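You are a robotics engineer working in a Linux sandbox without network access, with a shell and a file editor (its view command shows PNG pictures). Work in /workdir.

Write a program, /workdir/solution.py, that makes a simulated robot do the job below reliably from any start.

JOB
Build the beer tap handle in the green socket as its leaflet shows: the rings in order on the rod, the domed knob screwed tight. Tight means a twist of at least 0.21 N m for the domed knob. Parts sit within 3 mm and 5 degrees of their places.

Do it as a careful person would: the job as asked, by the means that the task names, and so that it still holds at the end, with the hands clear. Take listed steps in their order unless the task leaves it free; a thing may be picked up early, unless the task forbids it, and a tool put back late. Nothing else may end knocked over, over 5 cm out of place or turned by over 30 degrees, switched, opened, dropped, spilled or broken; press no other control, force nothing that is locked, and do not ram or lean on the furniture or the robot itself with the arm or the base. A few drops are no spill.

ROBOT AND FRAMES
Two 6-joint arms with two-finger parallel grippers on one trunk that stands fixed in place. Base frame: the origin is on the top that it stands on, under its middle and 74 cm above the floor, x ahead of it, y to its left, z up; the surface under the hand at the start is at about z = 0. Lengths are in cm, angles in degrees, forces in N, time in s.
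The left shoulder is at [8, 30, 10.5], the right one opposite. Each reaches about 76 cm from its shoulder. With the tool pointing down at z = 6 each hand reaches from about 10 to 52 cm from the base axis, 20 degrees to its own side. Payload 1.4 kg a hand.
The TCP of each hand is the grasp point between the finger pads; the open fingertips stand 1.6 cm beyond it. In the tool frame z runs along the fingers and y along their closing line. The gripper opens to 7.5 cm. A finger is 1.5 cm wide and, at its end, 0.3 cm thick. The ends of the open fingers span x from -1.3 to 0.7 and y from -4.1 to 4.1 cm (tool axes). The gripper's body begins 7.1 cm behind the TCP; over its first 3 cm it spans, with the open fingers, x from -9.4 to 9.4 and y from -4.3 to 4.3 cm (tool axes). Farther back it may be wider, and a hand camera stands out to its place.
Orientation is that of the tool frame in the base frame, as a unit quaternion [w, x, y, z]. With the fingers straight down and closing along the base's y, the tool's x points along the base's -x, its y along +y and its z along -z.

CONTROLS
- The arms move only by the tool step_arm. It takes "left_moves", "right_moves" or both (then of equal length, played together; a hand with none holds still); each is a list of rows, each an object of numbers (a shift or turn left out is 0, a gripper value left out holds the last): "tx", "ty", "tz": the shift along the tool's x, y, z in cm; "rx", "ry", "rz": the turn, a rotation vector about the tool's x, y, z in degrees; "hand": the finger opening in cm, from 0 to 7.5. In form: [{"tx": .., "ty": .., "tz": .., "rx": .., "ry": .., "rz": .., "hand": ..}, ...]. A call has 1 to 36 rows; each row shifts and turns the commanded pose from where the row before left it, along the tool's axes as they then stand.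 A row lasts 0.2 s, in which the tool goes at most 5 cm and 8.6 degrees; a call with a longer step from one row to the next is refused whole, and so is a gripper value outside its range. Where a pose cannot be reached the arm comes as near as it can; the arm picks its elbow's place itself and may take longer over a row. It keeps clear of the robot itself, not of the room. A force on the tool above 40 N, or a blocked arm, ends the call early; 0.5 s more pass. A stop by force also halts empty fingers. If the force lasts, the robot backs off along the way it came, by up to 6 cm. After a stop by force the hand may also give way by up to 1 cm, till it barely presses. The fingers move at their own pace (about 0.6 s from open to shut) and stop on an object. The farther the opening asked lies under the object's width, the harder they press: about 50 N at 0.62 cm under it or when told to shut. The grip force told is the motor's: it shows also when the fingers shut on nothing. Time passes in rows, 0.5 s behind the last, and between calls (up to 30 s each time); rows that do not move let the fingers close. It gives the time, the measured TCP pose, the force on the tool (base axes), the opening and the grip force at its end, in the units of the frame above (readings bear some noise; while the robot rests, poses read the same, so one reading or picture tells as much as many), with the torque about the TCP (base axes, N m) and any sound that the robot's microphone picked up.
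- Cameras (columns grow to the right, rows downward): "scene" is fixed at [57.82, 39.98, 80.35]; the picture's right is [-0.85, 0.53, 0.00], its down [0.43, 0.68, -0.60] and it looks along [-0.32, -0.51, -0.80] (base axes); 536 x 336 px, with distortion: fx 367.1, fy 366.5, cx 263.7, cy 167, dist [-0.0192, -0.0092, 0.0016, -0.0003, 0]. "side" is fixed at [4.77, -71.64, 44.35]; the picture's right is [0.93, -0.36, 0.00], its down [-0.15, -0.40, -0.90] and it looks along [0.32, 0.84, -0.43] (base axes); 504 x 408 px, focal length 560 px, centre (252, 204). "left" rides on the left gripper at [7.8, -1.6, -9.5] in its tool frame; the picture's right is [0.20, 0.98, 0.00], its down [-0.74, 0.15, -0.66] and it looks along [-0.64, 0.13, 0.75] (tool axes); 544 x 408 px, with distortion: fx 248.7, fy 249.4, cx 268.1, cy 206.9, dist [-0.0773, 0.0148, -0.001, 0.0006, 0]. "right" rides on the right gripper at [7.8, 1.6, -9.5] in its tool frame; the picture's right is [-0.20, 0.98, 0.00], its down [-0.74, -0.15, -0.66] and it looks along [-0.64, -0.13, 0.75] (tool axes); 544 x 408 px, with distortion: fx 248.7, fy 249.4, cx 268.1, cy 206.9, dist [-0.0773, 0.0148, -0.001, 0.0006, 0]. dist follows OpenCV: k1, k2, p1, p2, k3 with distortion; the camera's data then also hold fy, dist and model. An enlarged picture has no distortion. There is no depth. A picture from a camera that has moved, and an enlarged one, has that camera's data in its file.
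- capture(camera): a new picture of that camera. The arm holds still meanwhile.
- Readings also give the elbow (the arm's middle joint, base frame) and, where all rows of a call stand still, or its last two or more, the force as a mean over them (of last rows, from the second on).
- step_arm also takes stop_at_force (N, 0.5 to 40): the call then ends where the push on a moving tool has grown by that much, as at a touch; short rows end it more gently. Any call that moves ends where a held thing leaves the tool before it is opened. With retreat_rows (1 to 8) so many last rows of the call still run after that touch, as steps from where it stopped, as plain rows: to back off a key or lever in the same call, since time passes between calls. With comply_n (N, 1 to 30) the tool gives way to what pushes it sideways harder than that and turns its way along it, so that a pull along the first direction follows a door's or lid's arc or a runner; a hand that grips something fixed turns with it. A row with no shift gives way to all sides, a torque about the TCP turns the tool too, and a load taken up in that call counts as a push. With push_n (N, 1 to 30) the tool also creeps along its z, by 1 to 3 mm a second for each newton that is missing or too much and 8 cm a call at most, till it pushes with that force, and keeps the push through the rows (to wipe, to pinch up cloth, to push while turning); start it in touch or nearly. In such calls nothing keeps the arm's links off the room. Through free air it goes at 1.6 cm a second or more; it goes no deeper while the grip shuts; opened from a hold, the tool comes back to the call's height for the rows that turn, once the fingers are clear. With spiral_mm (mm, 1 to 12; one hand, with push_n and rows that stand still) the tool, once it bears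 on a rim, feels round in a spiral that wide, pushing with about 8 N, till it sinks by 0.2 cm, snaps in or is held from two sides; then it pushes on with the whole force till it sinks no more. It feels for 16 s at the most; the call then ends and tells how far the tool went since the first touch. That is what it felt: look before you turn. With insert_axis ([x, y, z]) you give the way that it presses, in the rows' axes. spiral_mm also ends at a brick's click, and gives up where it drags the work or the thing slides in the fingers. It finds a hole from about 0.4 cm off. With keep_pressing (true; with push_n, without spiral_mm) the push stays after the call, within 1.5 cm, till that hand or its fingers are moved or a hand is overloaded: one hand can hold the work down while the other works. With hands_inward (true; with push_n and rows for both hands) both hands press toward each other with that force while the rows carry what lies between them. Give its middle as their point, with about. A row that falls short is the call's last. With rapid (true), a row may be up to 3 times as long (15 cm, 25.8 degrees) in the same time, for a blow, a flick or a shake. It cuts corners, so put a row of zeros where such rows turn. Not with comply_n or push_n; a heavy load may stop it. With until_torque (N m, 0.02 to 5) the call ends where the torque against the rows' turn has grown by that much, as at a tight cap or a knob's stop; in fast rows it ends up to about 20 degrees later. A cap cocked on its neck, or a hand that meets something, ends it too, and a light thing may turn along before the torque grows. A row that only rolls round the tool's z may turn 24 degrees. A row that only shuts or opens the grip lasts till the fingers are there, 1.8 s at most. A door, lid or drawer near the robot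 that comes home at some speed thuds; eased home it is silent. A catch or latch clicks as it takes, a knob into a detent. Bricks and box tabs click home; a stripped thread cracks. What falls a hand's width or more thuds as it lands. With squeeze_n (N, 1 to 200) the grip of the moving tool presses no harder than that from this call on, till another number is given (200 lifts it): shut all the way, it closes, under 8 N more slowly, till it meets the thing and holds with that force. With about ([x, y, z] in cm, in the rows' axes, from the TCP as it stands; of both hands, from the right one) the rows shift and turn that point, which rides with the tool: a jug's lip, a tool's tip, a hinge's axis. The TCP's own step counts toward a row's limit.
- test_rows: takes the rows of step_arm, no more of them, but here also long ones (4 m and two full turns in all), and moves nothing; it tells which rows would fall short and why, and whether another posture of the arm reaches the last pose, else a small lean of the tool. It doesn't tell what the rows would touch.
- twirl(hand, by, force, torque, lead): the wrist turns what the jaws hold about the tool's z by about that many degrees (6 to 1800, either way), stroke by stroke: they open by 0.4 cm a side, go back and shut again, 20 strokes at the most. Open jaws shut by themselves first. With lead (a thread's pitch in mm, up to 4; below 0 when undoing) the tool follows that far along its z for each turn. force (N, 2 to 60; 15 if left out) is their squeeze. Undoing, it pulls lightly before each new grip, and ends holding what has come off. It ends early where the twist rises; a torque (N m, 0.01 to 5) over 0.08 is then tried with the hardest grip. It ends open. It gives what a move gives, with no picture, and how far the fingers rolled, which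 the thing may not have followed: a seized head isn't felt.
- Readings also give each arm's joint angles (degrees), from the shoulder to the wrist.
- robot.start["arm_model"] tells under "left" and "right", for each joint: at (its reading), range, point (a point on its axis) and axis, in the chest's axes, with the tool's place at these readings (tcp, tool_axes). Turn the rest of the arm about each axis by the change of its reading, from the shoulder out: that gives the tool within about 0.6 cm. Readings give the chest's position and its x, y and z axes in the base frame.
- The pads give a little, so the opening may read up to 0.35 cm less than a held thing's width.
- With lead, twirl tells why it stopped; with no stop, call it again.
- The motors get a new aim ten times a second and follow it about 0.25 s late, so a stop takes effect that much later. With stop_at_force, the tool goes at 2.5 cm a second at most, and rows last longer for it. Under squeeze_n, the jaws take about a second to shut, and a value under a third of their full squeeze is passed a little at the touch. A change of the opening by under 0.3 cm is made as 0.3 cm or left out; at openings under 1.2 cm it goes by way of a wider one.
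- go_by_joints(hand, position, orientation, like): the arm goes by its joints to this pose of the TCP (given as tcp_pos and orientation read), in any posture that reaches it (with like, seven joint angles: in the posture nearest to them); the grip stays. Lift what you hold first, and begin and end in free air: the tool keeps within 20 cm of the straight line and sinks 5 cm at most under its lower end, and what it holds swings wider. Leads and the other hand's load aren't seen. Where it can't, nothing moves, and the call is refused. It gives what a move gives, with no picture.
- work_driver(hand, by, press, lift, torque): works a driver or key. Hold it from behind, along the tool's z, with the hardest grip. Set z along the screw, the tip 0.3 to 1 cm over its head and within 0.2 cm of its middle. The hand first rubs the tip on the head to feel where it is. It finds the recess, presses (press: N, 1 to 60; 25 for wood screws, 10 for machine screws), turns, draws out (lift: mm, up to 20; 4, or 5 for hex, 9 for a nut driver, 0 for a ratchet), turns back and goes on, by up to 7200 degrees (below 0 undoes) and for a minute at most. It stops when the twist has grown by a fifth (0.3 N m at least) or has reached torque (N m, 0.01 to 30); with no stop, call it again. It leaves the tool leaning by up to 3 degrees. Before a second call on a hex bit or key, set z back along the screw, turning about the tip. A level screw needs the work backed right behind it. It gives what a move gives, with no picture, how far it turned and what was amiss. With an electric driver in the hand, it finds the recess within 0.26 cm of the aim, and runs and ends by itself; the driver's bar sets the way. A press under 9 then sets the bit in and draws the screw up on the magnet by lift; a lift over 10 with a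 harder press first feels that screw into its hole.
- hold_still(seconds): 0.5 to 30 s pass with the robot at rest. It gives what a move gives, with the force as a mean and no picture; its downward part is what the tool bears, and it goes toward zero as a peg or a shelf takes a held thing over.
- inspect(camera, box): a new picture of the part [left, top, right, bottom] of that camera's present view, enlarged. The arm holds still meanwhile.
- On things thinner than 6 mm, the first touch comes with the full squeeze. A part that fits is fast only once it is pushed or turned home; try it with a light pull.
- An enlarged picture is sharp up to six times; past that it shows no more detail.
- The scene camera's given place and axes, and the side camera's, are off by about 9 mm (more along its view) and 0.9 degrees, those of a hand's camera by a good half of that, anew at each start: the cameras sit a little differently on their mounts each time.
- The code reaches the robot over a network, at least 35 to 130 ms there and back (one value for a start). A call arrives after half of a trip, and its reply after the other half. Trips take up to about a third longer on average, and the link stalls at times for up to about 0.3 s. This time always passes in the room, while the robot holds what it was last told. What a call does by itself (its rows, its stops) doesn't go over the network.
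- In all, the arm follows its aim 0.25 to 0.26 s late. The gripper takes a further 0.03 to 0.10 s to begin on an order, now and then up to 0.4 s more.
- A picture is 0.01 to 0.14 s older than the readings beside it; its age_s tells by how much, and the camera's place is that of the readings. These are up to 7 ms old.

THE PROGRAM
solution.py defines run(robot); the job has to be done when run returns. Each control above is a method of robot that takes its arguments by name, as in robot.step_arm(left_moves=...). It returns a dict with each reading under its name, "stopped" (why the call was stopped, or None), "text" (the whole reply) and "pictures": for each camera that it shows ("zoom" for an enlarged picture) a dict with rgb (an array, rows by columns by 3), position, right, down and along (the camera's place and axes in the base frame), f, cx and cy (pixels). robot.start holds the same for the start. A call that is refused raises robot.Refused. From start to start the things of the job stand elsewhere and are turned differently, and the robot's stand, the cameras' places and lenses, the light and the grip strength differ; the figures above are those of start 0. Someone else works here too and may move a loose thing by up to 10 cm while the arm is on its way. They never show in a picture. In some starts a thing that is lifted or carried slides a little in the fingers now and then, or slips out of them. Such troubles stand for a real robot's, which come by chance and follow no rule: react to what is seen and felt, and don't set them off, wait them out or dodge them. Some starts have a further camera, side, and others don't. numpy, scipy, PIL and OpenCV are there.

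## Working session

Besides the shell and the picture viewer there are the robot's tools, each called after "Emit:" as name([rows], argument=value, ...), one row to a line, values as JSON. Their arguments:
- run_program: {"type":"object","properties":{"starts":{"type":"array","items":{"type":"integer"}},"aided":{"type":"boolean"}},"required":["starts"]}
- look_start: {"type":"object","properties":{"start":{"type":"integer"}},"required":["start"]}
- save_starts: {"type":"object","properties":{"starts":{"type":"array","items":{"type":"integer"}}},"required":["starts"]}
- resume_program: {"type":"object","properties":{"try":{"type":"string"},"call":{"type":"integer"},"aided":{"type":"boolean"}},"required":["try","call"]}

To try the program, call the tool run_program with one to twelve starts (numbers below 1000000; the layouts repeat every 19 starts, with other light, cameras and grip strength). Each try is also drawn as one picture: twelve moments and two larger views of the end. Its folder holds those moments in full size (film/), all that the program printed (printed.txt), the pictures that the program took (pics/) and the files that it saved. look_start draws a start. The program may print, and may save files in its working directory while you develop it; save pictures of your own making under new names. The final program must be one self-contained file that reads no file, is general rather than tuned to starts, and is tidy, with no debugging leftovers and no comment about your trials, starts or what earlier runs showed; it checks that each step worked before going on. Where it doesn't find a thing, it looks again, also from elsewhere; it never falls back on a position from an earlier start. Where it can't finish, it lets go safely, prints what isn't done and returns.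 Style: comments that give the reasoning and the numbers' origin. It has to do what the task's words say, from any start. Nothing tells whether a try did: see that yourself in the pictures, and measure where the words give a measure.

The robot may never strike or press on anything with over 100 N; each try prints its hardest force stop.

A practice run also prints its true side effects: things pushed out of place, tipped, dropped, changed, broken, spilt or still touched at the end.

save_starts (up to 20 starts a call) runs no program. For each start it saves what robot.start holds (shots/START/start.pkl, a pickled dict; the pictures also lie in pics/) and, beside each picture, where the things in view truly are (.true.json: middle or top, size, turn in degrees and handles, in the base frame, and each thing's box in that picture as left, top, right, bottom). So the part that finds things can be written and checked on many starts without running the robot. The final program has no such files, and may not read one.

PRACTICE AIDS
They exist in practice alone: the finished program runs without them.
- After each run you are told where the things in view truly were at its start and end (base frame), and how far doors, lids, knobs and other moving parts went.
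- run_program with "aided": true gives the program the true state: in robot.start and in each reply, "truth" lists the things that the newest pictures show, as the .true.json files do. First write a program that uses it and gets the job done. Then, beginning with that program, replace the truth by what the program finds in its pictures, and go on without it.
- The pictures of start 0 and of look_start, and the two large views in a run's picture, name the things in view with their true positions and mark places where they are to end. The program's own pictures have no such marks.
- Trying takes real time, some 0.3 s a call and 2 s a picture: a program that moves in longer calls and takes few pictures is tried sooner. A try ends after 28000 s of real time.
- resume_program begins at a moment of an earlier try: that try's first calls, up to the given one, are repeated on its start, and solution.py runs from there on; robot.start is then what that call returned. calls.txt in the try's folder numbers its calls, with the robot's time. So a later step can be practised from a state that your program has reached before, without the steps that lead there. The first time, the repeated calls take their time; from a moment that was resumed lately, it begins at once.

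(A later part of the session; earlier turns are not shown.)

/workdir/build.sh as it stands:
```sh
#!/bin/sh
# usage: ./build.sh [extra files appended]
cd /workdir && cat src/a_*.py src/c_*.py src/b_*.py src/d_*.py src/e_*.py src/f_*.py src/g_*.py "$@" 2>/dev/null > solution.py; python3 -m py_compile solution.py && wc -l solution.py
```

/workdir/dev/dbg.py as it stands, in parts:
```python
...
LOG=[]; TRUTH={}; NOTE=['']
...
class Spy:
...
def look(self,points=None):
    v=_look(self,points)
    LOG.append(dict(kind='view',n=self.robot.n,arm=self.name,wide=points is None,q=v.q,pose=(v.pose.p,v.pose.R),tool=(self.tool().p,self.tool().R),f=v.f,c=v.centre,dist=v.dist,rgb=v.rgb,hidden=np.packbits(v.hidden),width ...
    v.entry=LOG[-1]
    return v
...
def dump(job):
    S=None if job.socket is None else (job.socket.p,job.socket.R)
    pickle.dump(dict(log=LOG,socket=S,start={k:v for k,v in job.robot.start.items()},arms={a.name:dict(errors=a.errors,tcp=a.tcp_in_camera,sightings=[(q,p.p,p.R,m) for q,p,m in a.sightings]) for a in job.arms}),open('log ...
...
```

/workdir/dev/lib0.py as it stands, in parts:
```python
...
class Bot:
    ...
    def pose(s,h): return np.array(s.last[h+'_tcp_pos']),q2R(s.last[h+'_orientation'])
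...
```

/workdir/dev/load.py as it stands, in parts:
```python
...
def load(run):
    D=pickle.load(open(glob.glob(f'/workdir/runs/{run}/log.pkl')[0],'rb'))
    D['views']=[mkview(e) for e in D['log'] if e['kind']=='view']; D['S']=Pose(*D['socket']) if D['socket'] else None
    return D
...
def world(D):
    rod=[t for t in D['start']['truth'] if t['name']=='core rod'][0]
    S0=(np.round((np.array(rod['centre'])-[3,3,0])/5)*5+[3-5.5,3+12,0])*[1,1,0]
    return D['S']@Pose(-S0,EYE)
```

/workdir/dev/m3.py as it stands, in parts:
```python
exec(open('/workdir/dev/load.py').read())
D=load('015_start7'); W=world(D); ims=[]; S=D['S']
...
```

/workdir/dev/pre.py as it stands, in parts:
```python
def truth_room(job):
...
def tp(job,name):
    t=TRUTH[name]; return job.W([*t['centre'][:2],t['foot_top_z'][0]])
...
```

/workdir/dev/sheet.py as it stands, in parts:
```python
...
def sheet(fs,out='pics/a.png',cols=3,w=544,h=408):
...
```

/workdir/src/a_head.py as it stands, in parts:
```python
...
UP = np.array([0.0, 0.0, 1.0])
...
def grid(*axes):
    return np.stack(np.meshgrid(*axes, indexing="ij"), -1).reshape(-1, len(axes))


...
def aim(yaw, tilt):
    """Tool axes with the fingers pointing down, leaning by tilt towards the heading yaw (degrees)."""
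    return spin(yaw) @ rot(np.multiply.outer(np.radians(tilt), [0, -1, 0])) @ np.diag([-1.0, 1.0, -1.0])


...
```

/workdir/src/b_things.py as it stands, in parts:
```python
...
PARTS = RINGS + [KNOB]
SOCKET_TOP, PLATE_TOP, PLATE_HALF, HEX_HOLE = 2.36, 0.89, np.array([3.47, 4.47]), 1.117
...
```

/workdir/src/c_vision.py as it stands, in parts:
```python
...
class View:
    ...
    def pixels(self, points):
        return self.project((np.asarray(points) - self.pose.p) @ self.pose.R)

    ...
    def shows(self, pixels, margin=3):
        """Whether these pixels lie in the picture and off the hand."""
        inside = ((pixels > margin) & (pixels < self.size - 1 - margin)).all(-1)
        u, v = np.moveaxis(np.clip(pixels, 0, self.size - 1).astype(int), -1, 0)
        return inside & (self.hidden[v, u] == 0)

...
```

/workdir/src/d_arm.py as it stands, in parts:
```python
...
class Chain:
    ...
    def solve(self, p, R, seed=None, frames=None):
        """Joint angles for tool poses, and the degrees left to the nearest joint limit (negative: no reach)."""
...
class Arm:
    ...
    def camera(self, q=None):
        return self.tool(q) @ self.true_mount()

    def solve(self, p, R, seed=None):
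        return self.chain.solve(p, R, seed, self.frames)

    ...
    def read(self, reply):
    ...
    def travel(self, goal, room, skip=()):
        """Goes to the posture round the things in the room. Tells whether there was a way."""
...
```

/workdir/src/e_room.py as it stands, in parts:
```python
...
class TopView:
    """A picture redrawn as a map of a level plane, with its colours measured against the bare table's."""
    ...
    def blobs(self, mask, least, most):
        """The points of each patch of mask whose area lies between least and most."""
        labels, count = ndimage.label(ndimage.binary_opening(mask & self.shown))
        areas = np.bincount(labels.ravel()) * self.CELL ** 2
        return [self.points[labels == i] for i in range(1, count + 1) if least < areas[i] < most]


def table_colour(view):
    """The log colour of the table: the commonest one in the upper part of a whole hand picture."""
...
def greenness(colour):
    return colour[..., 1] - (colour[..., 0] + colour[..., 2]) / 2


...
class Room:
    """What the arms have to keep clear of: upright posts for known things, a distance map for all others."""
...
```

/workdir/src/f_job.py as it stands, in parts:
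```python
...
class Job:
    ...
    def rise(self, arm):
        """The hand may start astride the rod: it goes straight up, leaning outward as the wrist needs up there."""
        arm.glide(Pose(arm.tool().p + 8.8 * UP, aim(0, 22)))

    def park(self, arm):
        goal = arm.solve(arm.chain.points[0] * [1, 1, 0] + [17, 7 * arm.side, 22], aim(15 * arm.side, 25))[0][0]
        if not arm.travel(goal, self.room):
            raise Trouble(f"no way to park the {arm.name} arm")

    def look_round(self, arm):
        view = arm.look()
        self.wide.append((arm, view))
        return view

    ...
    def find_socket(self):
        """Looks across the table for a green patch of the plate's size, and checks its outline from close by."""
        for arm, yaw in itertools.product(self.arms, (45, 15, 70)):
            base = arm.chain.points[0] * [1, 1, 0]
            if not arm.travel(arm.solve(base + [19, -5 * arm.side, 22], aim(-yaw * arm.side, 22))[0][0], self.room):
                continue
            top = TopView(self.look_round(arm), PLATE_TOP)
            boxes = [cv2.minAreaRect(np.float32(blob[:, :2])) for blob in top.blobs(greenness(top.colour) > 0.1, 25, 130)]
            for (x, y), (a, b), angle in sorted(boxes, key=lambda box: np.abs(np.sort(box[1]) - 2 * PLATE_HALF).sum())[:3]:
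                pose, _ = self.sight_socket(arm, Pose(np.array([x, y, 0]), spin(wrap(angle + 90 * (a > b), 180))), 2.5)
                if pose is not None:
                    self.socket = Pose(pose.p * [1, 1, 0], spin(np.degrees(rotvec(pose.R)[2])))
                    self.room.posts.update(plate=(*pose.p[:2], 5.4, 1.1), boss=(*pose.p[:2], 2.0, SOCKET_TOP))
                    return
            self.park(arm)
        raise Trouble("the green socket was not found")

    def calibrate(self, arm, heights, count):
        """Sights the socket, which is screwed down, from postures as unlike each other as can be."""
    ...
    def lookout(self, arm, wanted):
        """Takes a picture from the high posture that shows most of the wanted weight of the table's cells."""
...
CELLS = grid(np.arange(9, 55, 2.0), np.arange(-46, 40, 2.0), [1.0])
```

View /workdir/runs/016_start7/film.png

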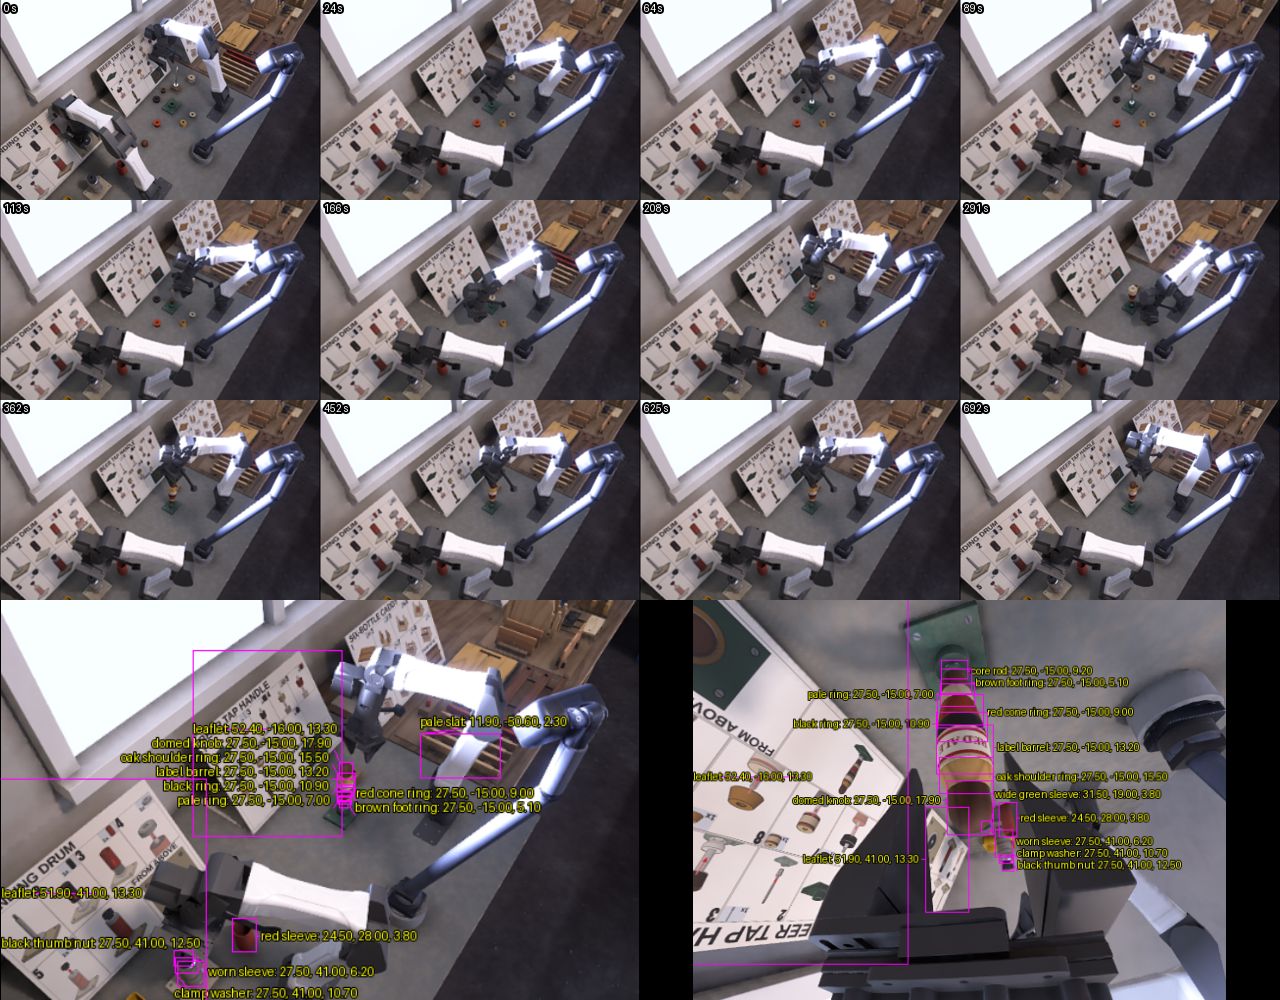

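```bash
cd /workdir && df -h . | tail -1
cat > dev/exp12.py <<'E'
def run(robot):
    job=Job(Spy(robot)); a=job.right
    try:
        for b in job.arms: job.rise(b)
        job.park(job.left)
        job.find_socket(); job.calibrate(a,(21.5,23),5); print(len(a.sightings),a.tcp_in_camera)
        truth_room(job); job.room=Room(job.arms)
        for k in range(6):
            for b,v in job.wide: v.pose=b.camera(v.q)
            seen=sum(v.shows(v.pixels(CELLS),25)&(np.linalg.norm(CELLS-v.pose.p,axis=1)<44) for b,v in job.wide)
            w=.2**seen*np.exp(-np.linalg.norm(CELLS-job.socket.p,axis=1)/25)
            o=job.lookout(a,w); ok=a.travel(o[1],job.room); NOTE[0]='lookout'; v=job.look_round(a)
            for kind in PARTS:
                p=tp(job,kind.name); NOTE[0]=kind.name
                if v.shows(v.pixels(p+UP),15) and k%2==0: a.look(p+grid([-4,4],[-4,4],[0,3]))
            p=tp(job,'core rod'); NOTE[0]='core rod'
            if v.shows(v.pixels(p+UP),15): a.look(p+grid([-4,4],[-4,4],[0,10]))
        for e in LOG:
            c=a.camera(e['q']); e['pose']=(c.p,c.R)
    finally:
        dump(job)
E
./build.sh dev/dbg.py dev/pre.py dev/exp12.py
```

```text
/dev/vda        252G  2.3G   79G   3% /
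1058 solution.py
```

Emit:
run_program(starts=[19,20,21,22,23,24,25,26,27], aided=true)

```text
start 19: the program ran to its end; ended at 42 s after 58 calls; force stops 0; side effects: none; picture: runs/018_start19/film.png
truly, at the start (base frame, cm): core rod middle [43.0, -17.0, 8.6], turned -70.0 degrees; brown foot ring middle [47.5, 15.1, 1.1], turned -168.0 degrees; pale ring middle [30.0, -23.8, 0.8], turned 115.0 degrees; red cone ring middle [34.4, -16.8, 1.2], turned 39.0 degrees; black ring middle [37.5, 13.4, 0.8], turned 108.0 degrees; label barrel middle [45.2, 6.8, 1.5], turned 135.0 degrees; oak shoulder ring middle [33.5, 5.3, 0.8], turned -136.0 degrees; domed knob middle [46.0, 20.6, 1.6], turned -18.0 degrees; wide green sleeve middle [41.5, 29.0, 3.8], turned 90.0 degrees; red sleeve middle [34.5, 38.0, 3.8], turned 90.0 degrees; black thumb nut middle [37.5, 51.0, 12.5], turned -90.0 degrees; clamp washer middle [37.5, 51.0, 10.7], turned 90.0 degrees; worn sleeve middle [37.5, 51.0, 6.2], turned 90.0 degrees; pale slat middle [21.9, -40.6, 2.3], turned 0.0 degrees; handle peg middle [39.0, -53.3, 3.2], turned -90.0 degrees; pale slat middle [21.9, -44.8, 2.3], turned 0.0 degrees
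truly, at the end (base frame, cm): core rod middle [43.0, -17.0, 8.6], turned -70.0 degrees; brown foot ring middle [47.5, 15.1, 1.1], turned -168.0 degrees; pale ring middle [30.0, -23.8, 0.8], turned 115.0 degrees; red cone ring middle [34.4, -16.8, 1.2], turned 39.0 degrees; black ring middle [37.5, 13.4, 0.8], turned 108.0 degrees; label barrel middle [45.2, 6.8, 1.5], turned 135.0 degrees; oak shoulder ring middle [33.5, 5.3, 0.8], turned -136.0 degrees; domed knob middle [46.0, 20.6, 1.6], turned -18.0 degrees; pale slat middle [21.9, -40.6, 2.3], turned 0.0 degrees; red sleeve middle [34.5, 38.0, 3.8], turned 90.0 degrees; black thumb nut middle [37.5, 51.0, 12.5], turned -90.0 degrees; pale slat middle [21.9, -44.8, 2.3], turned 0.0 degrees; clamp washer middle [37.5, 51.0, 10.7], turned 90.0 degrees; pale slat middle [21.9, -49.0, 2.3], turned 0.0 degrees; worn sleeve middle [37.5, 51.0, 6.2], turned 90.0 degrees; wide green sleeve middle [41.5, 29.0, 3.8], turned 90.0 degrees
5 [-0.09 -0.21 13.59]

start 20: the program ran to its end; ended at 47 s after 49 calls; force stops 0; side effects: none; picture: runs/018_start20/film.png
truly, at the start (base frame, cm): core rod middle [43.1, -27.0, 8.6], turned -74.0 degrees; brown foot ring middle [37.0, -30.6, 1.1], turned -145.0 degrees; pale ring middle [28.6, -11.9, 0.8], turned -118.0 degrees; red cone ring middle [45.9, -11.4, 1.2], turned 82.0 degrees; black ring middle [27.8, -22.2, 0.8], turned 97.0 degrees; label barrel middle [40.5, 2.3, 1.5], turned 58.0 degrees; oak shoulder ring middle [27.1, -36.6, 0.8], turned -72.0 degrees; domed knob middle [36.7, 10.0, 1.6], turned -129.0 degrees; red sleeve middle [34.5, 28.0, 3.8], turned 90.0 degrees; black thumb nut middle [37.5, 41.0, 12.5], turned -90.0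 degrees; clamp washer middle [37.5, 41.0, 10.7], turned 90.0 degrees; worn sleeve middle [37.5, 41.0, 6.2], turned 90.0 degrees; wide green sleeve middle [41.5, 19.0, 3.8], turned 90.0 degrees; leaflet middle [61.9, 41.0, 13.3], turned -90.0 degrees; leaflet middle [62.4, -16.5, 13.3], turned -92.0 degrees; pale slat middle [21.9, -50.6, 2.3], turned 0.0 degrees
truly, at the end (base frame, cm): core rod middle [43.0, -27.0, 8.6], turned -74.0 degrees; brown foot ring middle [37.0, -30.6, 1.1], turned -145.0 degrees; pale ring middle [28.6, -11.9, 0.8], turned -118.0 degrees; red cone ring middle [45.9, -11.4, 1.2], turned 82.0 degrees; black ring middle [27.8, -22.2, 0.8], turned 97.0 degrees; label barrel middle [40.5, 2.3, 1.5], turned 58.0 degrees; oak shoulder ring middle [27.1, -36.6, 0.8], turned -72.0 degrees; domed knob middle [36.7, 10.0, 1.6], turned -129.0 degrees; black thumb nut middle [37.5, 41.0, 12.5], turned -90.0 degrees; clamp washer middle [37.5, 41.0, 10.7], turned 90.0 degrees; worn sleeve middle [37.5, 41.0, 6.2], turned 90.0 degrees; red sleeve middle [34.5, 28.0, 3.8], turned 90.0 degrees; wide green sleeve middle [41.5, 19.0, 3.8], turned 90.0 degrees; pale slat middle [21.9, -50.6, 2.3], turned 0.0 degrees; pale slat middle [21.9, -54.8, 2.3], turned 0.0 degrees; leaflet middle [62.4, -16.5, 13.3], turned -92.0 degrees
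5 [ 0.04  0.09 12.79]

start 21: the program ran to its end; ended at 42 s after 47 calls; force stops 0; side effects: none; picture: runs/018_start21/film.png
truly, at the start (base frame, cm): core rod middle [38.0, -22.0, 8.6], turned -70.0 degrees; brown foot ring middle [20.4, -12.1, 1.1], turned 127.0 degrees; pale ring middle [28.6, -25.6, 0.8], turned 122.0 degrees; red cone ring middle [35.9, 11.0, 1.2], turned 153.0 degrees; black ring middle [20.7, -20.1, 0.8], turned 113.0 degrees; label barrel middle [41.9, -6.7, 1.5], turned -32.0 degrees; oak shoulder ring middle [18.9, 1.1, 0.8], turned -123.0 degrees; domed knob middle [31.2, 3.0, 1.6], turned -37.0 degrees; wide green sleeve middle [36.5, 24.0, 3.8], turned 90.0 degrees; red sleeve middle [29.5, 33.0, 3.8], turned 90.0 degrees; black thumb nut middle [32.5, 46.0, 12.5], turned -90.0 degrees; clamp washer middle [32.5, 46.0, 10.7], turned 90.0 degrees; worn sleeve middle [32.5, 46.0, 6.2], turned 90.0 degrees; leaflet middle [56.9, 46.0, 13.3], turned -90.0 degrees; pale slat middle [16.9, -45.5, 2.3], turned 0.0 degrees; handle peg middle [34.0, -58.3, 3.2], turned -90.0 degrees
truly, at the end (base frame, cm): core rod middle [38.0, -22.0, 8.6], turned -70.0 degrees; brown foot ring middle [20.4, -12.1, 1.1], turned 127.0 degrees; pale ring middle [28.6, -25.6, 0.8], turned 122.0 degrees; red cone ring middle [35.9, 11.0, 1.2], turned 153.0 degrees; black ring middle [20.7, -20.1, 0.8], turned 113.0 degrees; label barrel middle [41.9, -6.7, 1.5], turned -32.0 degrees; oak shoulder ring middle [18.9, 1.1, 0.8], turned -123.0 degrees; domed knob middle [31.2, 3.0, 1.6], turned -37.0 degrees; black thumb nut middle [32.5, 46.0, 12.5], turned -90.0 degrees; clamp washer middle [32.5, 46.0, 10.7], turned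 90.0 degrees; red sleeve middle [29.5, 33.0, 3.8], turned 90.0 degrees; worn sleeve middle [32.5, 46.0, 6.2], turned 90.0 degrees; wide green sleeve middle [36.5, 24.0, 3.8], turned 90.0 degrees; pale slat middle [16.9, -45.5, 2.3], turned 0.0 degrees; pale slat middle [16.9, -49.8, 2.3], turned 0.0 degrees; pale slat middle [16.9, -54.0, 2.3], turned 0.0 degrees
5 [ 0.14 -0.53 11.74]

start 22: the program ran to its end; ended at 46 s after 51 calls; force stops 0; side effects: none; picture: runs/018_start22/film.png
truly, at the start (base frame, cm): core rod middle [43.6, -28.4, 8.6], turned -72.0 degrees; brown foot ring middle [36.5, 10.4, 1.1], turned 117.0 degrees; pale ring middle [48.1, -27.7, 0.8], turned 58.0 degrees; red cone ring middle [23.7, -15.5, 1.2], turned -166.0 degrees; black ring middle [27.8, -30.9, 0.8], turned -57.0 degrees; label barrel middle [30.5, -20.0, 1.5], turned 6.0 degrees; oak shoulder ring middle [40.3, -40.8, 0.8], turned 4.0 degrees; domed knob middle [47.8, -14.3, 1.6], turned -174.0 degrees; red sleeve middle [34.5, 28.0, 3.8], turned 90.0 degrees; black thumb nut middle [37.5, 41.0, 12.5], turned -90.0 degrees; clamp washer middle [37.5, 41.0, 10.7], turned 90.0 degrees; worn sleeve middle [37.5, 41.0, 6.2], turned 90.0 degrees; wide green sleeve middle [41.5, 19.0, 3.8], turned 90.0 degrees; leaflet middle [61.9, 41.0, 13.3], turned -90.0 degrees; pale slat middle [21.9, -50.6, 2.3], turned 0.0 degrees; leaflet middle [62.9, -6.6, 13.3], turned -89.0 degrees
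truly, at the end (base frame, cm): core rod middle [43.6, -28.4, 8.6], turned -72.0 degrees; brown foot ring middle [36.5, 10.4, 1.1], turned 117.0 degrees; pale ring middle [48.1, -27.7, 0.8], turned 58.0 degrees; red cone ring middle [23.7, -15.5, 1.2], turned -166.0 degrees; black ring middle [27.8, -30.9, 0.8], turned -57.0 degrees; label barrel middle [30.5, -20.0, 1.5], turned 6.0 degrees; oak shoulder ring middle [40.3, -40.8, 0.8], turned 4.0 degrees; domed knob middle [47.8, -14.3, 1.6], turned -174.0 degrees; black thumb nut middle [37.5, 41.0, 12.5], turned -90.0 degrees; clamp washer middle [37.5, 41.0, 10.7], turned 90.0 degrees; worn sleeve middle [37.5, 41.0, 6.2], turned 90.0 degrees; red sleeve middle [34.5, 28.0, 3.8], turned 90.0 degrees; wide green sleeve middle [41.5, 19.0, 3.8], turned 90.0 degrees; leaflet middle [61.9, 41.0, 13.3], turned -90.0 degrees
5 [ 0.21 -0.09 13.52]

start 23: the program ran to its end; ended at 43 s after 47 calls; force stops 0; side effects: none; picture: runs/018_start23/film.png
truly, at the start (base frame, cm): core rod middle [33.0, -22.0, 8.6], turned -70.0 degrees; brown foot ring middle [17.2, -3.1, 1.1], turned 104.0 degrees; pale ring middle [19.0, -9.9, 0.8], turned -135.0 degrees; red cone ring middle [22.3, 4.7, 1.2], turned 149.0 degrees; black ring middle [32.7, 3.7, 0.8], turned -31.0 degrees; label barrel middle [36.1, -14.0, 1.5], turned 113.0 degrees; oak shoulder ring middle [27.2, -28.9, 0.8], turned -64.0 degrees; domed knob middle [19.0, 14.4, 1.6], turned -26.0 degrees; wide green sleeve middle [31.5, 24.0, 3.8], turned 90.0 degrees; red sleeve middle [24.5, 33.0, 3.8], turned 90.0 degrees; black thumb nut middle [27.5, 46.0, 12.5], turned -90.0 degrees; clamp washer middle [27.5, 46.0, 10.7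], turned 90.0 degrees; leaflet middle [51.9, 46.0, 13.3], turned -90.0 degrees; worn sleeve middle [27.5, 46.0, 6.2], turned 90.0 degrees; leaflet middle [52.1, -11.0, 13.3], turned -89.0 degrees; handle peg middle [29.0, -58.3, 3.2], turned -90.0 degrees
truly, at the end (base frame, cm): core rod middle [33.0, -22.0, 8.6], turned -70.0 degrees; brown foot ring middle [17.2, -3.1, 1.1], turned 104.0 degrees; pale ring middle [19.0, -9.9, 0.8], turned -135.0 degrees; red cone ring middle [22.3, 4.7, 1.2], turned 149.0 degrees; black ring middle [32.7, 3.7, 0.8], turned -31.0 degrees; label barrel middle [36.1, -14.0, 1.5], turned 113.0 degrees; oak shoulder ring middle [27.2, -28.9, 0.8], turned -64.0 degrees; domed knob middle [19.0, 14.4, 1.6], turned -26.0 degrees; black thumb nut middle [27.5, 46.0, 12.5], turned -90.0 degrees; clamp washer middle [27.5, 46.0, 10.7], turned 90.0 degrees; worn sleeve middle [27.5, 46.0, 6.2], turned 90.0 degrees; red sleeve middle [24.5, 33.0, 3.8], turned 90.0 degrees; wide green sleeve middle [31.5, 24.0, 3.8], turned 90.0 degrees; leaflet middle [52.1, -11.0, 13.3], turned -89.0 degrees; pale slat middle [11.9, -45.6, 2.3], turned 0.0 degrees; leaflet middle [51.9, 46.0, 13.3], turned -90.0 degrees
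5 [-0.1   0.01 11.66]

start 24: the program crashed; ended at 19 s after 13 calls; force stops 0; side effects: none; picture: runs/018_start24/film.png
truly, at the start (base frame, cm): core rod middle [43.0, -26.6, 8.6], turned -74.0 degrees; brown foot ring middle [14.1, -23.7, 1.1], turned -120.0 degrees; pale ring middle [39.8, -34.9, 0.8], turned 119.0 degrees; red cone ring middle [47.6, -2.6, 1.2], turned 55.0 degrees; black ring middle [22.0, -20.2, 0.8], turned -109.0 degrees; label barrel middle [32.0, 0.5, 1.5], turned 171.0 degrees; oak shoulder ring middle [48.3, -29.1, 0.8], turned -97.0 degrees; domed knob middle [47.3, -17.3, 1.6], turned -35.0 degrees; red sleeve middle [34.5, 28.0, 3.8], turned 90.0 degrees; black thumb nut middle [37.5, 41.0, 12.5], turned -90.0 degrees; clamp washer middle [37.5, 41.0, 10.7], turned 90.0 degrees; worn sleeve middle [37.5, 41.0, 6.2], turned 90.0 degrees; wide green sleeve middle [41.5, 19.0, 3.8], turned 90.0 degrees; leaflet middle [61.9, 41.0, 13.3], turned -90.0 degrees; leaflet middle [62.4, -17.5, 13.3], turned -90.0 degrees; pale slat middle [21.9, -50.6, 2.3], turned 0.0 degrees
truly, at the end (base frame, cm): core rod middle [43.0, -26.9, 8.6], turned -74.0 degrees; brown foot ring middle [14.1, -23.7, 1.1], turned -120.0 degrees; pale ring middle [39.8, -34.9, 0.8], turned 119.0 degrees; red cone ring middle [47.6, -2.6, 1.2], turned 55.0 degrees; black ring middle [22.0, -20.2, 0.8], turned -109.0 degrees; label barrel middle [32.0, 0.5, 1.5], turned 171.0 degrees; oak shoulder ring middle [48.3, -29.1, 0.8], turned -97.0 degrees; domed knob middle [47.3, -17.3, 1.6], turned -35.0 degrees; black thumb nut middle [37.5, 41.0, 12.5], turned -90.0 degrees; clamp washer middle [37.5, 41.0, 10.7], turned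 90.0 degrees; worn sleeve middle [37.5, 41.0, 6.2], turned 90.0 degrees; red sleeve middle [34.5, 28.0, 3.8], turned 90.0 degrees; pale slat middle [21.9, -50.6, 2.3], turned 0.0 degrees; wide green sleeve middle [41.5, 19.0, 3.8], turned 90.0 degrees; pale slat middle [21.9, -54.8, 2.3], turned 0.0 degrees; pale slat middle [21.9, -59.0, 2.3], turned 0.0 degrees
Traceback (most recent call last):
  File "solution.py", line 1043, in run
    job.find_socket(); job.calibrate(a,(21.5,23),5); print(len(a.sightings),a.tcp_in_camera)
    ~~~~~~~~~~~~~~~^^
  File "solution.py", line 758, in find_socket
    if not arm.travel(arm.solve(base + [19, -5 * arm.side, 22], aim(-yaw * arm.side, 22))[0][0], self.room):
           ~~~~~~~~~~^^^^^^^^^^^^^^^^^^^^^^^^^^^^^^^^^^^^^^^^^^^^^^^^^^^^^^^^^^^^^^^^^^^^^^^^^^^^^^^^^^^^^^
  File "solution.py", line 632, in travel
    self.follow(np.array(postures))
    ~~~~~~~~~~~^^^^^^^^^^^^^^^^^^^^
  File "solution.py", line 554, in follow
    self.send(np.array(commands))
    ~~~~~~~~~^^^^^^^^^^^^^^^^^^^^
  File "solution.py", line 534, in send
    self.call(rows, **options)
    ~~~~~~~~~^^^^^^^^^^^^^^^^^
  File "solution.py", line 542, in call
    raise Trouble(f"the {self.name} arm stopped short: {reply['stopped'] or 'out of reach'}")
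<run_path>.Trouble: the right arm stopped short: out of reach

start 25: the program ran to its end; ended at 41 s after 49 calls; force stops 0; side effects: none; picture: runs/018_start25/film.png
truly, at the start (base frame, cm): core rod middle [38.0, -22.0, 8.6], turned -70.0 degrees; brown foot ring middle [26.1, 5.8, 1.1], turned -169.0 degrees; pale ring middle [26.7, -28.9, 0.8], turned -130.0 degrees; red cone ring middle [40.0, 6.0, 1.2], turned -96.0 degrees; black ring middle [13.8, -23.0, 0.8], turned -142.0 degrees; label barrel middle [26.6, 13.2, 1.5], turned -22.0 degrees; oak shoulder ring middle [38.8, -3.6, 0.8], turned -115.0 degrees; domed knob middle [18.1, -10.3, 1.6], turned 63.0 degrees; wide green sleeve middle [36.5, 24.0, 3.8], turned 90.0 degrees; red sleeve middle [29.5, 33.0, 3.8], turned 90.0 degrees; worn sleeve middle [32.5, 46.0, 6.2], turned 90.0 degrees; leaflet middle [57.3, -14.2, 13.3], turned -88.0 degrees; leaflet middle [56.9, 46.0, 13.3], turned -90.0 degrees; pale slat middle [16.9, -45.5, 2.3], turned 0.0 degrees; handle peg middle [34.0, -58.3, 3.2], turned -90.0 degrees; pale slat middle [16.9, -49.8, 2.3], turned 0.0 degrees
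truly, at the end (base frame, cm): core rod middle [38.0, -22.0, 8.6], turned -70.0 degrees; brown foot ring middle [26.1, 5.8, 1.1], turned -169.0 degrees; pale ring middle [26.7, -28.9, 0.8], turned -130.0 degrees; red cone ring middle [40.0, 6.0, 1.2], turned -96.0 degrees; black ring middle [13.8, -23.0, 0.8], turned -142.0 degrees; label barrel middle [26.6, 13.2, 1.5], turned -22.0 degrees; oak shoulder ring middle [38.8, -3.6, 0.8], turned -115.0 degrees; domed knob middle [18.1, -10.3, 1.6], turned 63.0 degrees; red sleeve middle [29.5, 33.0, 3.8], turned 90.0 degrees; worn sleeve middle [32.5, 46.0, 6.2], turned 90.0 degrees; leaflet middle [57.3, -14.2, 13.3], turned -88.0 degrees; wide green sleeve middle [36.5, 24.0, 3.8], turned 90.0 degrees; pale slat middle [16.9, -45.5, 2.3], turned 0.0 degrees; leaflet middle [56.9, 46.0, 13.3], turned -90.0 degrees; pale slat middle [16.9, -49.8, 2.3], turned 0.0 degrees; handle peg middle [34.0, -58.3, 3.2], turned -90.0 degrees
5 [ 0.04 -0.39 12.67]

start 26: the program ran to its end; ended at 38 s after 45 calls; force stops 0; side effects: none; picture: runs/018_start26/film.png
truly, at the start (base frame, cm): core rod middle [33.0, -27.0, 8.6], turned -70.0 degrees; brown foot ring middle [37.2, -20.9, 1.1], turned -54.0 degrees; pale ring middle [15.4, -16.3, 0.8], turned -11.0 degrees; red cone ring middle [26.8, -1.0, 1.2], turned -152.0 degrees; black ring middle [36.6, -13.7, 0.8], turned 67.0 degrees; label barrel middle [29.3, -37.4, 1.5], turned -164.0 degrees; oak shoulder ring middle [16.6, -9.4, 0.8], turned 98.0 degrees; domed knob middle [24.8, 11.5, 1.6], turned -158.0 degrees; wide green sleeve middle [31.5, 19.0, 3.8], turned 90.0 degrees; leaflet middle [51.9, 41.0, 13.3], turned -90.0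 degrees; black thumb nut middle [27.5, 41.0, 12.5], turned -90.0 degrees; clamp washer middle [27.5, 41.0, 10.7], turned 90.0 degrees; red sleeve middle [24.5, 28.0, 3.8], turned 90.0 degrees; worn sleeve middle [27.5, 41.0, 6.2], turned 90.0 degrees; leaflet middle [52.4, -16.0, 13.3], turned -88.0 degrees; pale slat middle [11.9, -50.6, 2.3], turned 0.0 degrees
truly, at the end (base frame, cm): core rod middle [33.0, -27.0, 8.6], turned -70.0 degrees; brown foot ring middle [37.2, -20.9, 1.1], turned -54.0 degrees; pale ring middle [15.4, -16.3, 0.8], turned -11.0 degrees; red cone ring middle [26.8, -1.0, 1.2], turned -152.0 degrees; black ring middle [36.6, -13.7, 0.8], turned 67.0 degrees; label barrel middle [29.3, -37.4, 1.5], turned -164.0 degrees; oak shoulder ring middle [16.6, -9.4, 0.8], turned 98.0 degrees; domed knob middle [24.8, 11.5, 1.6], turned -158.0 degrees; black thumb nut middle [27.5, 41.0, 12.5], turned -90.0 degrees; clamp washer middle [27.5, 41.0, 10.7], turned 90.0 degrees; worn sleeve middle [27.5, 41.0, 6.2], turned 90.0 degrees; red sleeve middle [24.5, 28.0, 3.8], turned 90.0 degrees; wide green sleeve middle [31.5, 19.0, 3.8], turned 90.0 degrees; leaflet middle [52.4, -16.0, 13.3], turned -88.0 degrees; leaflet middle [51.9, 41.0, 13.3], turned -90.0 degrees; pale slat middle [11.9, -50.6, 2.3], turned 0.0 degrees
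5 [ 0.05 -0.48 12.58]

start 27: the program ran to its end; ended at 47 s after 49 calls; force stops 0; side effects: none; picture: runs/018_start27/film.png
truly, at the start (base frame, cm): core rod middle [38.0, -22.0, 8.6], turned -70.0 degrees; brown foot ring middle [30.5, -19.9, 1.1], turned -110.0 degrees; pale ring middle [17.2, -18.9, 0.8], turned 57.0 degrees; red cone ring middle [48.1, 12.4, 1.2], turned 92.0 degrees; black ring middle [28.3, -30.2, 0.8], turned -145.0 degrees; label barrel middle [17.9, 3.9, 1.5], turned -54.0 degrees; oak shoulder ring middle [17.0, -9.3, 0.8], turned 127.0 degrees; domed knob middle [32.2, 7.3, 1.6], turned 6.0 degrees; wide green sleeve middle [36.5, 24.0, 3.8], turned 90.0 degrees; red sleeve middle [29.5, 33.0, 3.8], turned 90.0 degrees; clamp washer middle [32.5, 46.0, 10.7], turned 90.0 degrees; black thumb nut middle [32.5, 46.0, 12.5], turned -90.0 degrees; worn sleeve middle [32.5, 46.0, 6.2], turned 90.0 degrees; leaflet middle [55.9, -15.7, 13.3], turned -93.0 degrees; leaflet middle [56.9, 46.0, 13.3], turned -90.0 degrees; pale slat middle [16.9, -45.5, 2.3], turned 0.0 degrees
truly, at the end (base frame, cm): core rod middle [38.0, -22.0, 8.6], turned -70.0 degrees; brown foot ring middle [30.5, -19.9, 1.1], turned -110.0 degrees; pale ring middle [17.2, -18.9, 0.8], turned 57.0 degrees; red cone ring middle [48.1, 12.4, 1.2], turned 92.0 degrees; black ring middle [28.3, -30.2, 0.8], turned -145.0 degrees; label barrel middle [17.9, 3.9, 1.5], turned -54.0 degrees; oak shoulder ring middle [17.0, -9.3, 0.8], turned 127.0 degrees; domed knob middle [32.2, 7.3, 1.6], turned 6.0 degrees; black thumb nut middle [32.5, 46.0, 12.5], turned -90.0 degrees; clamp washer middle [32.5, 46.0, 10.7], turned 90.0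 degrees; red sleeve middle [29.5, 33.0, 3.8], turned 90.0 degrees; worn sleeve middle [32.5, 46.0, 6.2], turned 90.0 degrees; wide green sleeve middle [36.5, 24.0, 3.8], turned 90.0 degrees; leaflet middle [55.9, -15.7, 13.3], turned -93.0 degrees; pale slat middle [16.9, -45.5, 2.3], turned 0.0 degrees; leaflet middle [56.9, 46.0, 13.3], turned -90.0 degrees
5 [ 0.12 -0.05 13.76]
```

```bash
cd /workdir && ls runs/018_start24 && cut -c1-420 runs/018_start24/calls.txt | tail -20
```

```text
calls.txt
film
film.png
log.pkl
pics
printed.txt
solution.py
1 1.8 s step_arm
2 3.5 s step_arm
3 5.9 s step_arm
4 8.5 s step_arm
5 8.5 s capture
6 8.6 s inspect
7 8.7 s inspect
8 12.0 s step_arm
9 13.9 s step_arm
10 14.0 s capture
11 14.1 s inspect
12 16.1 s step_arm
13 19.4 s step_arm
```

View /workdir/runs/018_start24/film.png

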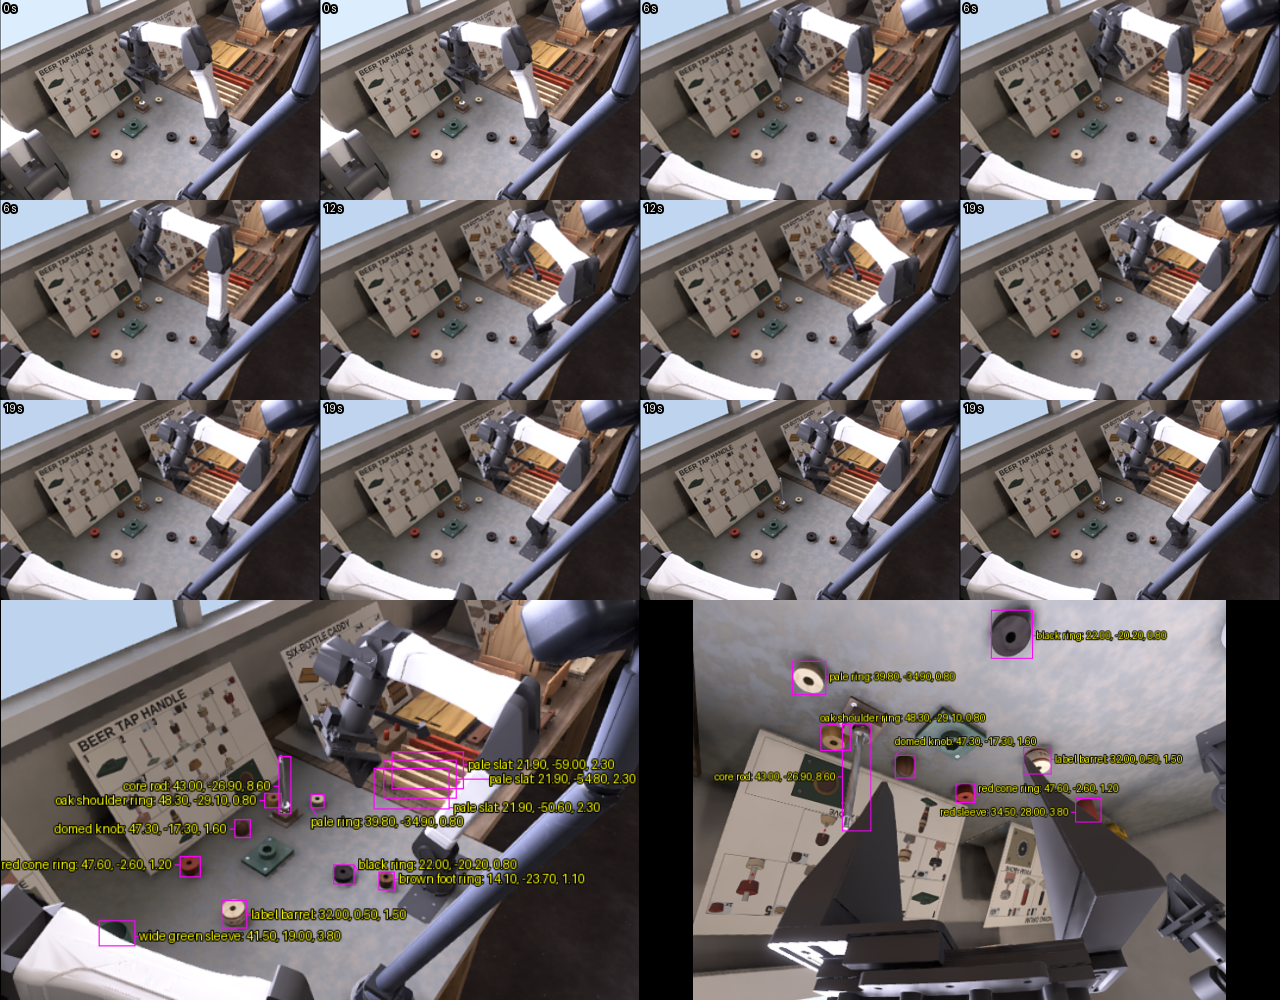

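```bash
cd /workdir && cat dev/sheet.py && cat > dev/t12.py <<'E'
exec(open('/workdir/dev/load.py').read())
D=load('018_start24'); ims=[]
for v in D['views']:
    print(v.e['n'],v.e['wide'],v.f)
    im=v.rgb.copy()
    if v.e['wide']:
        top=TopView(v,PLATE_TOP); print(table_colour(v))
        boxes=[cv2.minAreaRect(np.float32(b[:,:2])) for b in top.blobs(greenness(top.colour)>0.1,5,330)]
        print([np.round(np.r_[b[0],b[1],b[2]],1) for b in boxes])
        ims.append(im); ims.append(np.clip(128+greenness(top.colour)*600,0,255).astype(np.uint8)[...,None].repeat(3,2)*top.shown[...,None].astype(np.uint8))
    else: ims.append(im)
sheet(ims)
E
python3 dev/t12.py
```

```text
import sys,glob
from PIL import Image, ImageDraw
def sheet(fs,out='pics/a.png',cols=3,w=544,h=408):
    n=len(fs); W=Image.new('RGB',(w*min(cols,n),h*((n+cols-1)//cols)))
    for i,f in enumerate(fs):
        im=Image.open(f).convert('RGB') if isinstance(f,str) else Image.fromarray(f)
        k=min(w/im.width,h/im.height)
        if abs(k-1)>.02: im=im.resize((int(im.width*k),int(im.height*k)),Image.LANCZOS)
        ImageDraw.Draw(im).text((3,3),f.split('/')[-1] if isinstance(f,str) else str(i),fill=(255,255,0))
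        W.paste(im,((i%cols)*w,(i//cols)*h))
    W.save(out)
if __name__=='__main__': sheet(sys.argv[1:])
5 True [248.7 249.4]
[5.22 5.19 5.21]
[array([32.4, 53.4,  4.8,  4.8,  0. ]), array([41.6, 29.5, 26.7,  5.6, 76. ]), array([ 60.4, -27.7,   4.7,  11. ,  76. ])]
6 False [1387.6 1387.6]
7 False [1387.6 1387.6]
10 True [248.7 249.4]
[5.31 5.28 5.29]
[array([43.2, 26.4, 24.5,  5.9, 58.3]), array([ 60.4, -22.9,  11. ,   3.1,   4.8]), array([ 60.5, -29.2,   2.9,  10.7,  83.8])]
11 False [1244.7 1244.7]
```

View /workdir/pics/a.png

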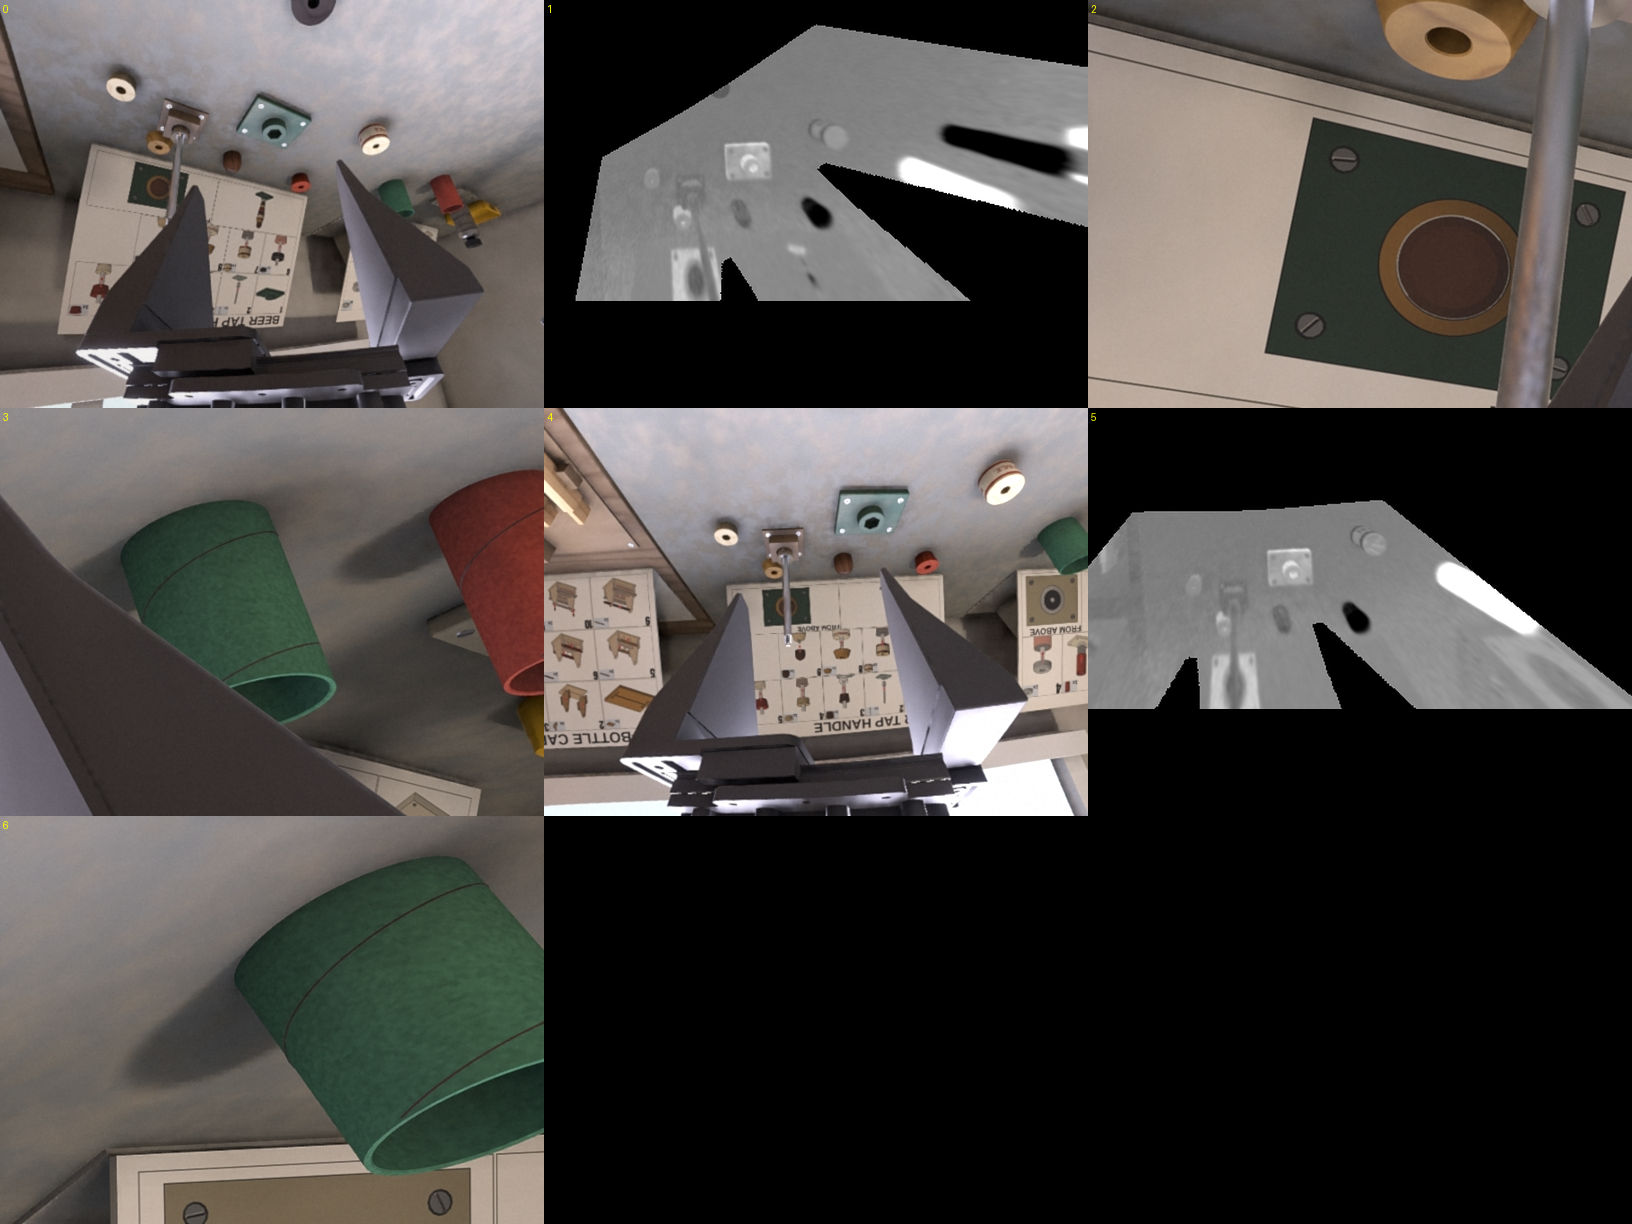

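```bash
cd /workdir && python3 - <<'E'
p='src/f_job.py'; s=open(p).read()
old=s[s.index("        for arm, yaw in itertools.product"):s.index("            for (x, y), (a, b), angle in sorted")]
new='''        for arm, yaw in itertools.product(self.arms, (45, 15, 60, 30)):
            base = arm.chain.points[0] * [1, 1, 0]
            q, slack = arm.solve(base + [19, -yaw / 8 * arm.side, 22], aim(-yaw * arm.side, 25))
            if slack[0] < 2 or not arm.travel(q[0], self.room):
                continue
            top = TopView(self.look_round(arm), PLATE_TOP)
            blobs = [blob for level in (0.04, 0.07, 0.12) for blob in top.blobs(greenness(top.colour) > level, 25, 130)]
            boxes = [cv2.minAreaRect(np.float32(blob[:, :2])) for blob in blobs]       # sheen may pale the green
'''
s=s.replace(old,new); open(p,'w').write(s)
E
./build.sh dev/dbg.py dev/pre.py dev/exp12.py
cat > dev/t13.py <<'E'
exec(open('/workdir/dev/load.py').read())
ims=[]
for run in sys.argv[1:]:
    D=load(run); W=world(D)
    vs=[v for v in D['views'] if v.e['wide']]
    for v in vs[6:9]: ims.append(v.rgb)
sheet(ims)
E
python3 dev/t13.py 018_start19 018_start22 018_start27
```

```text
1060 solution.py
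```

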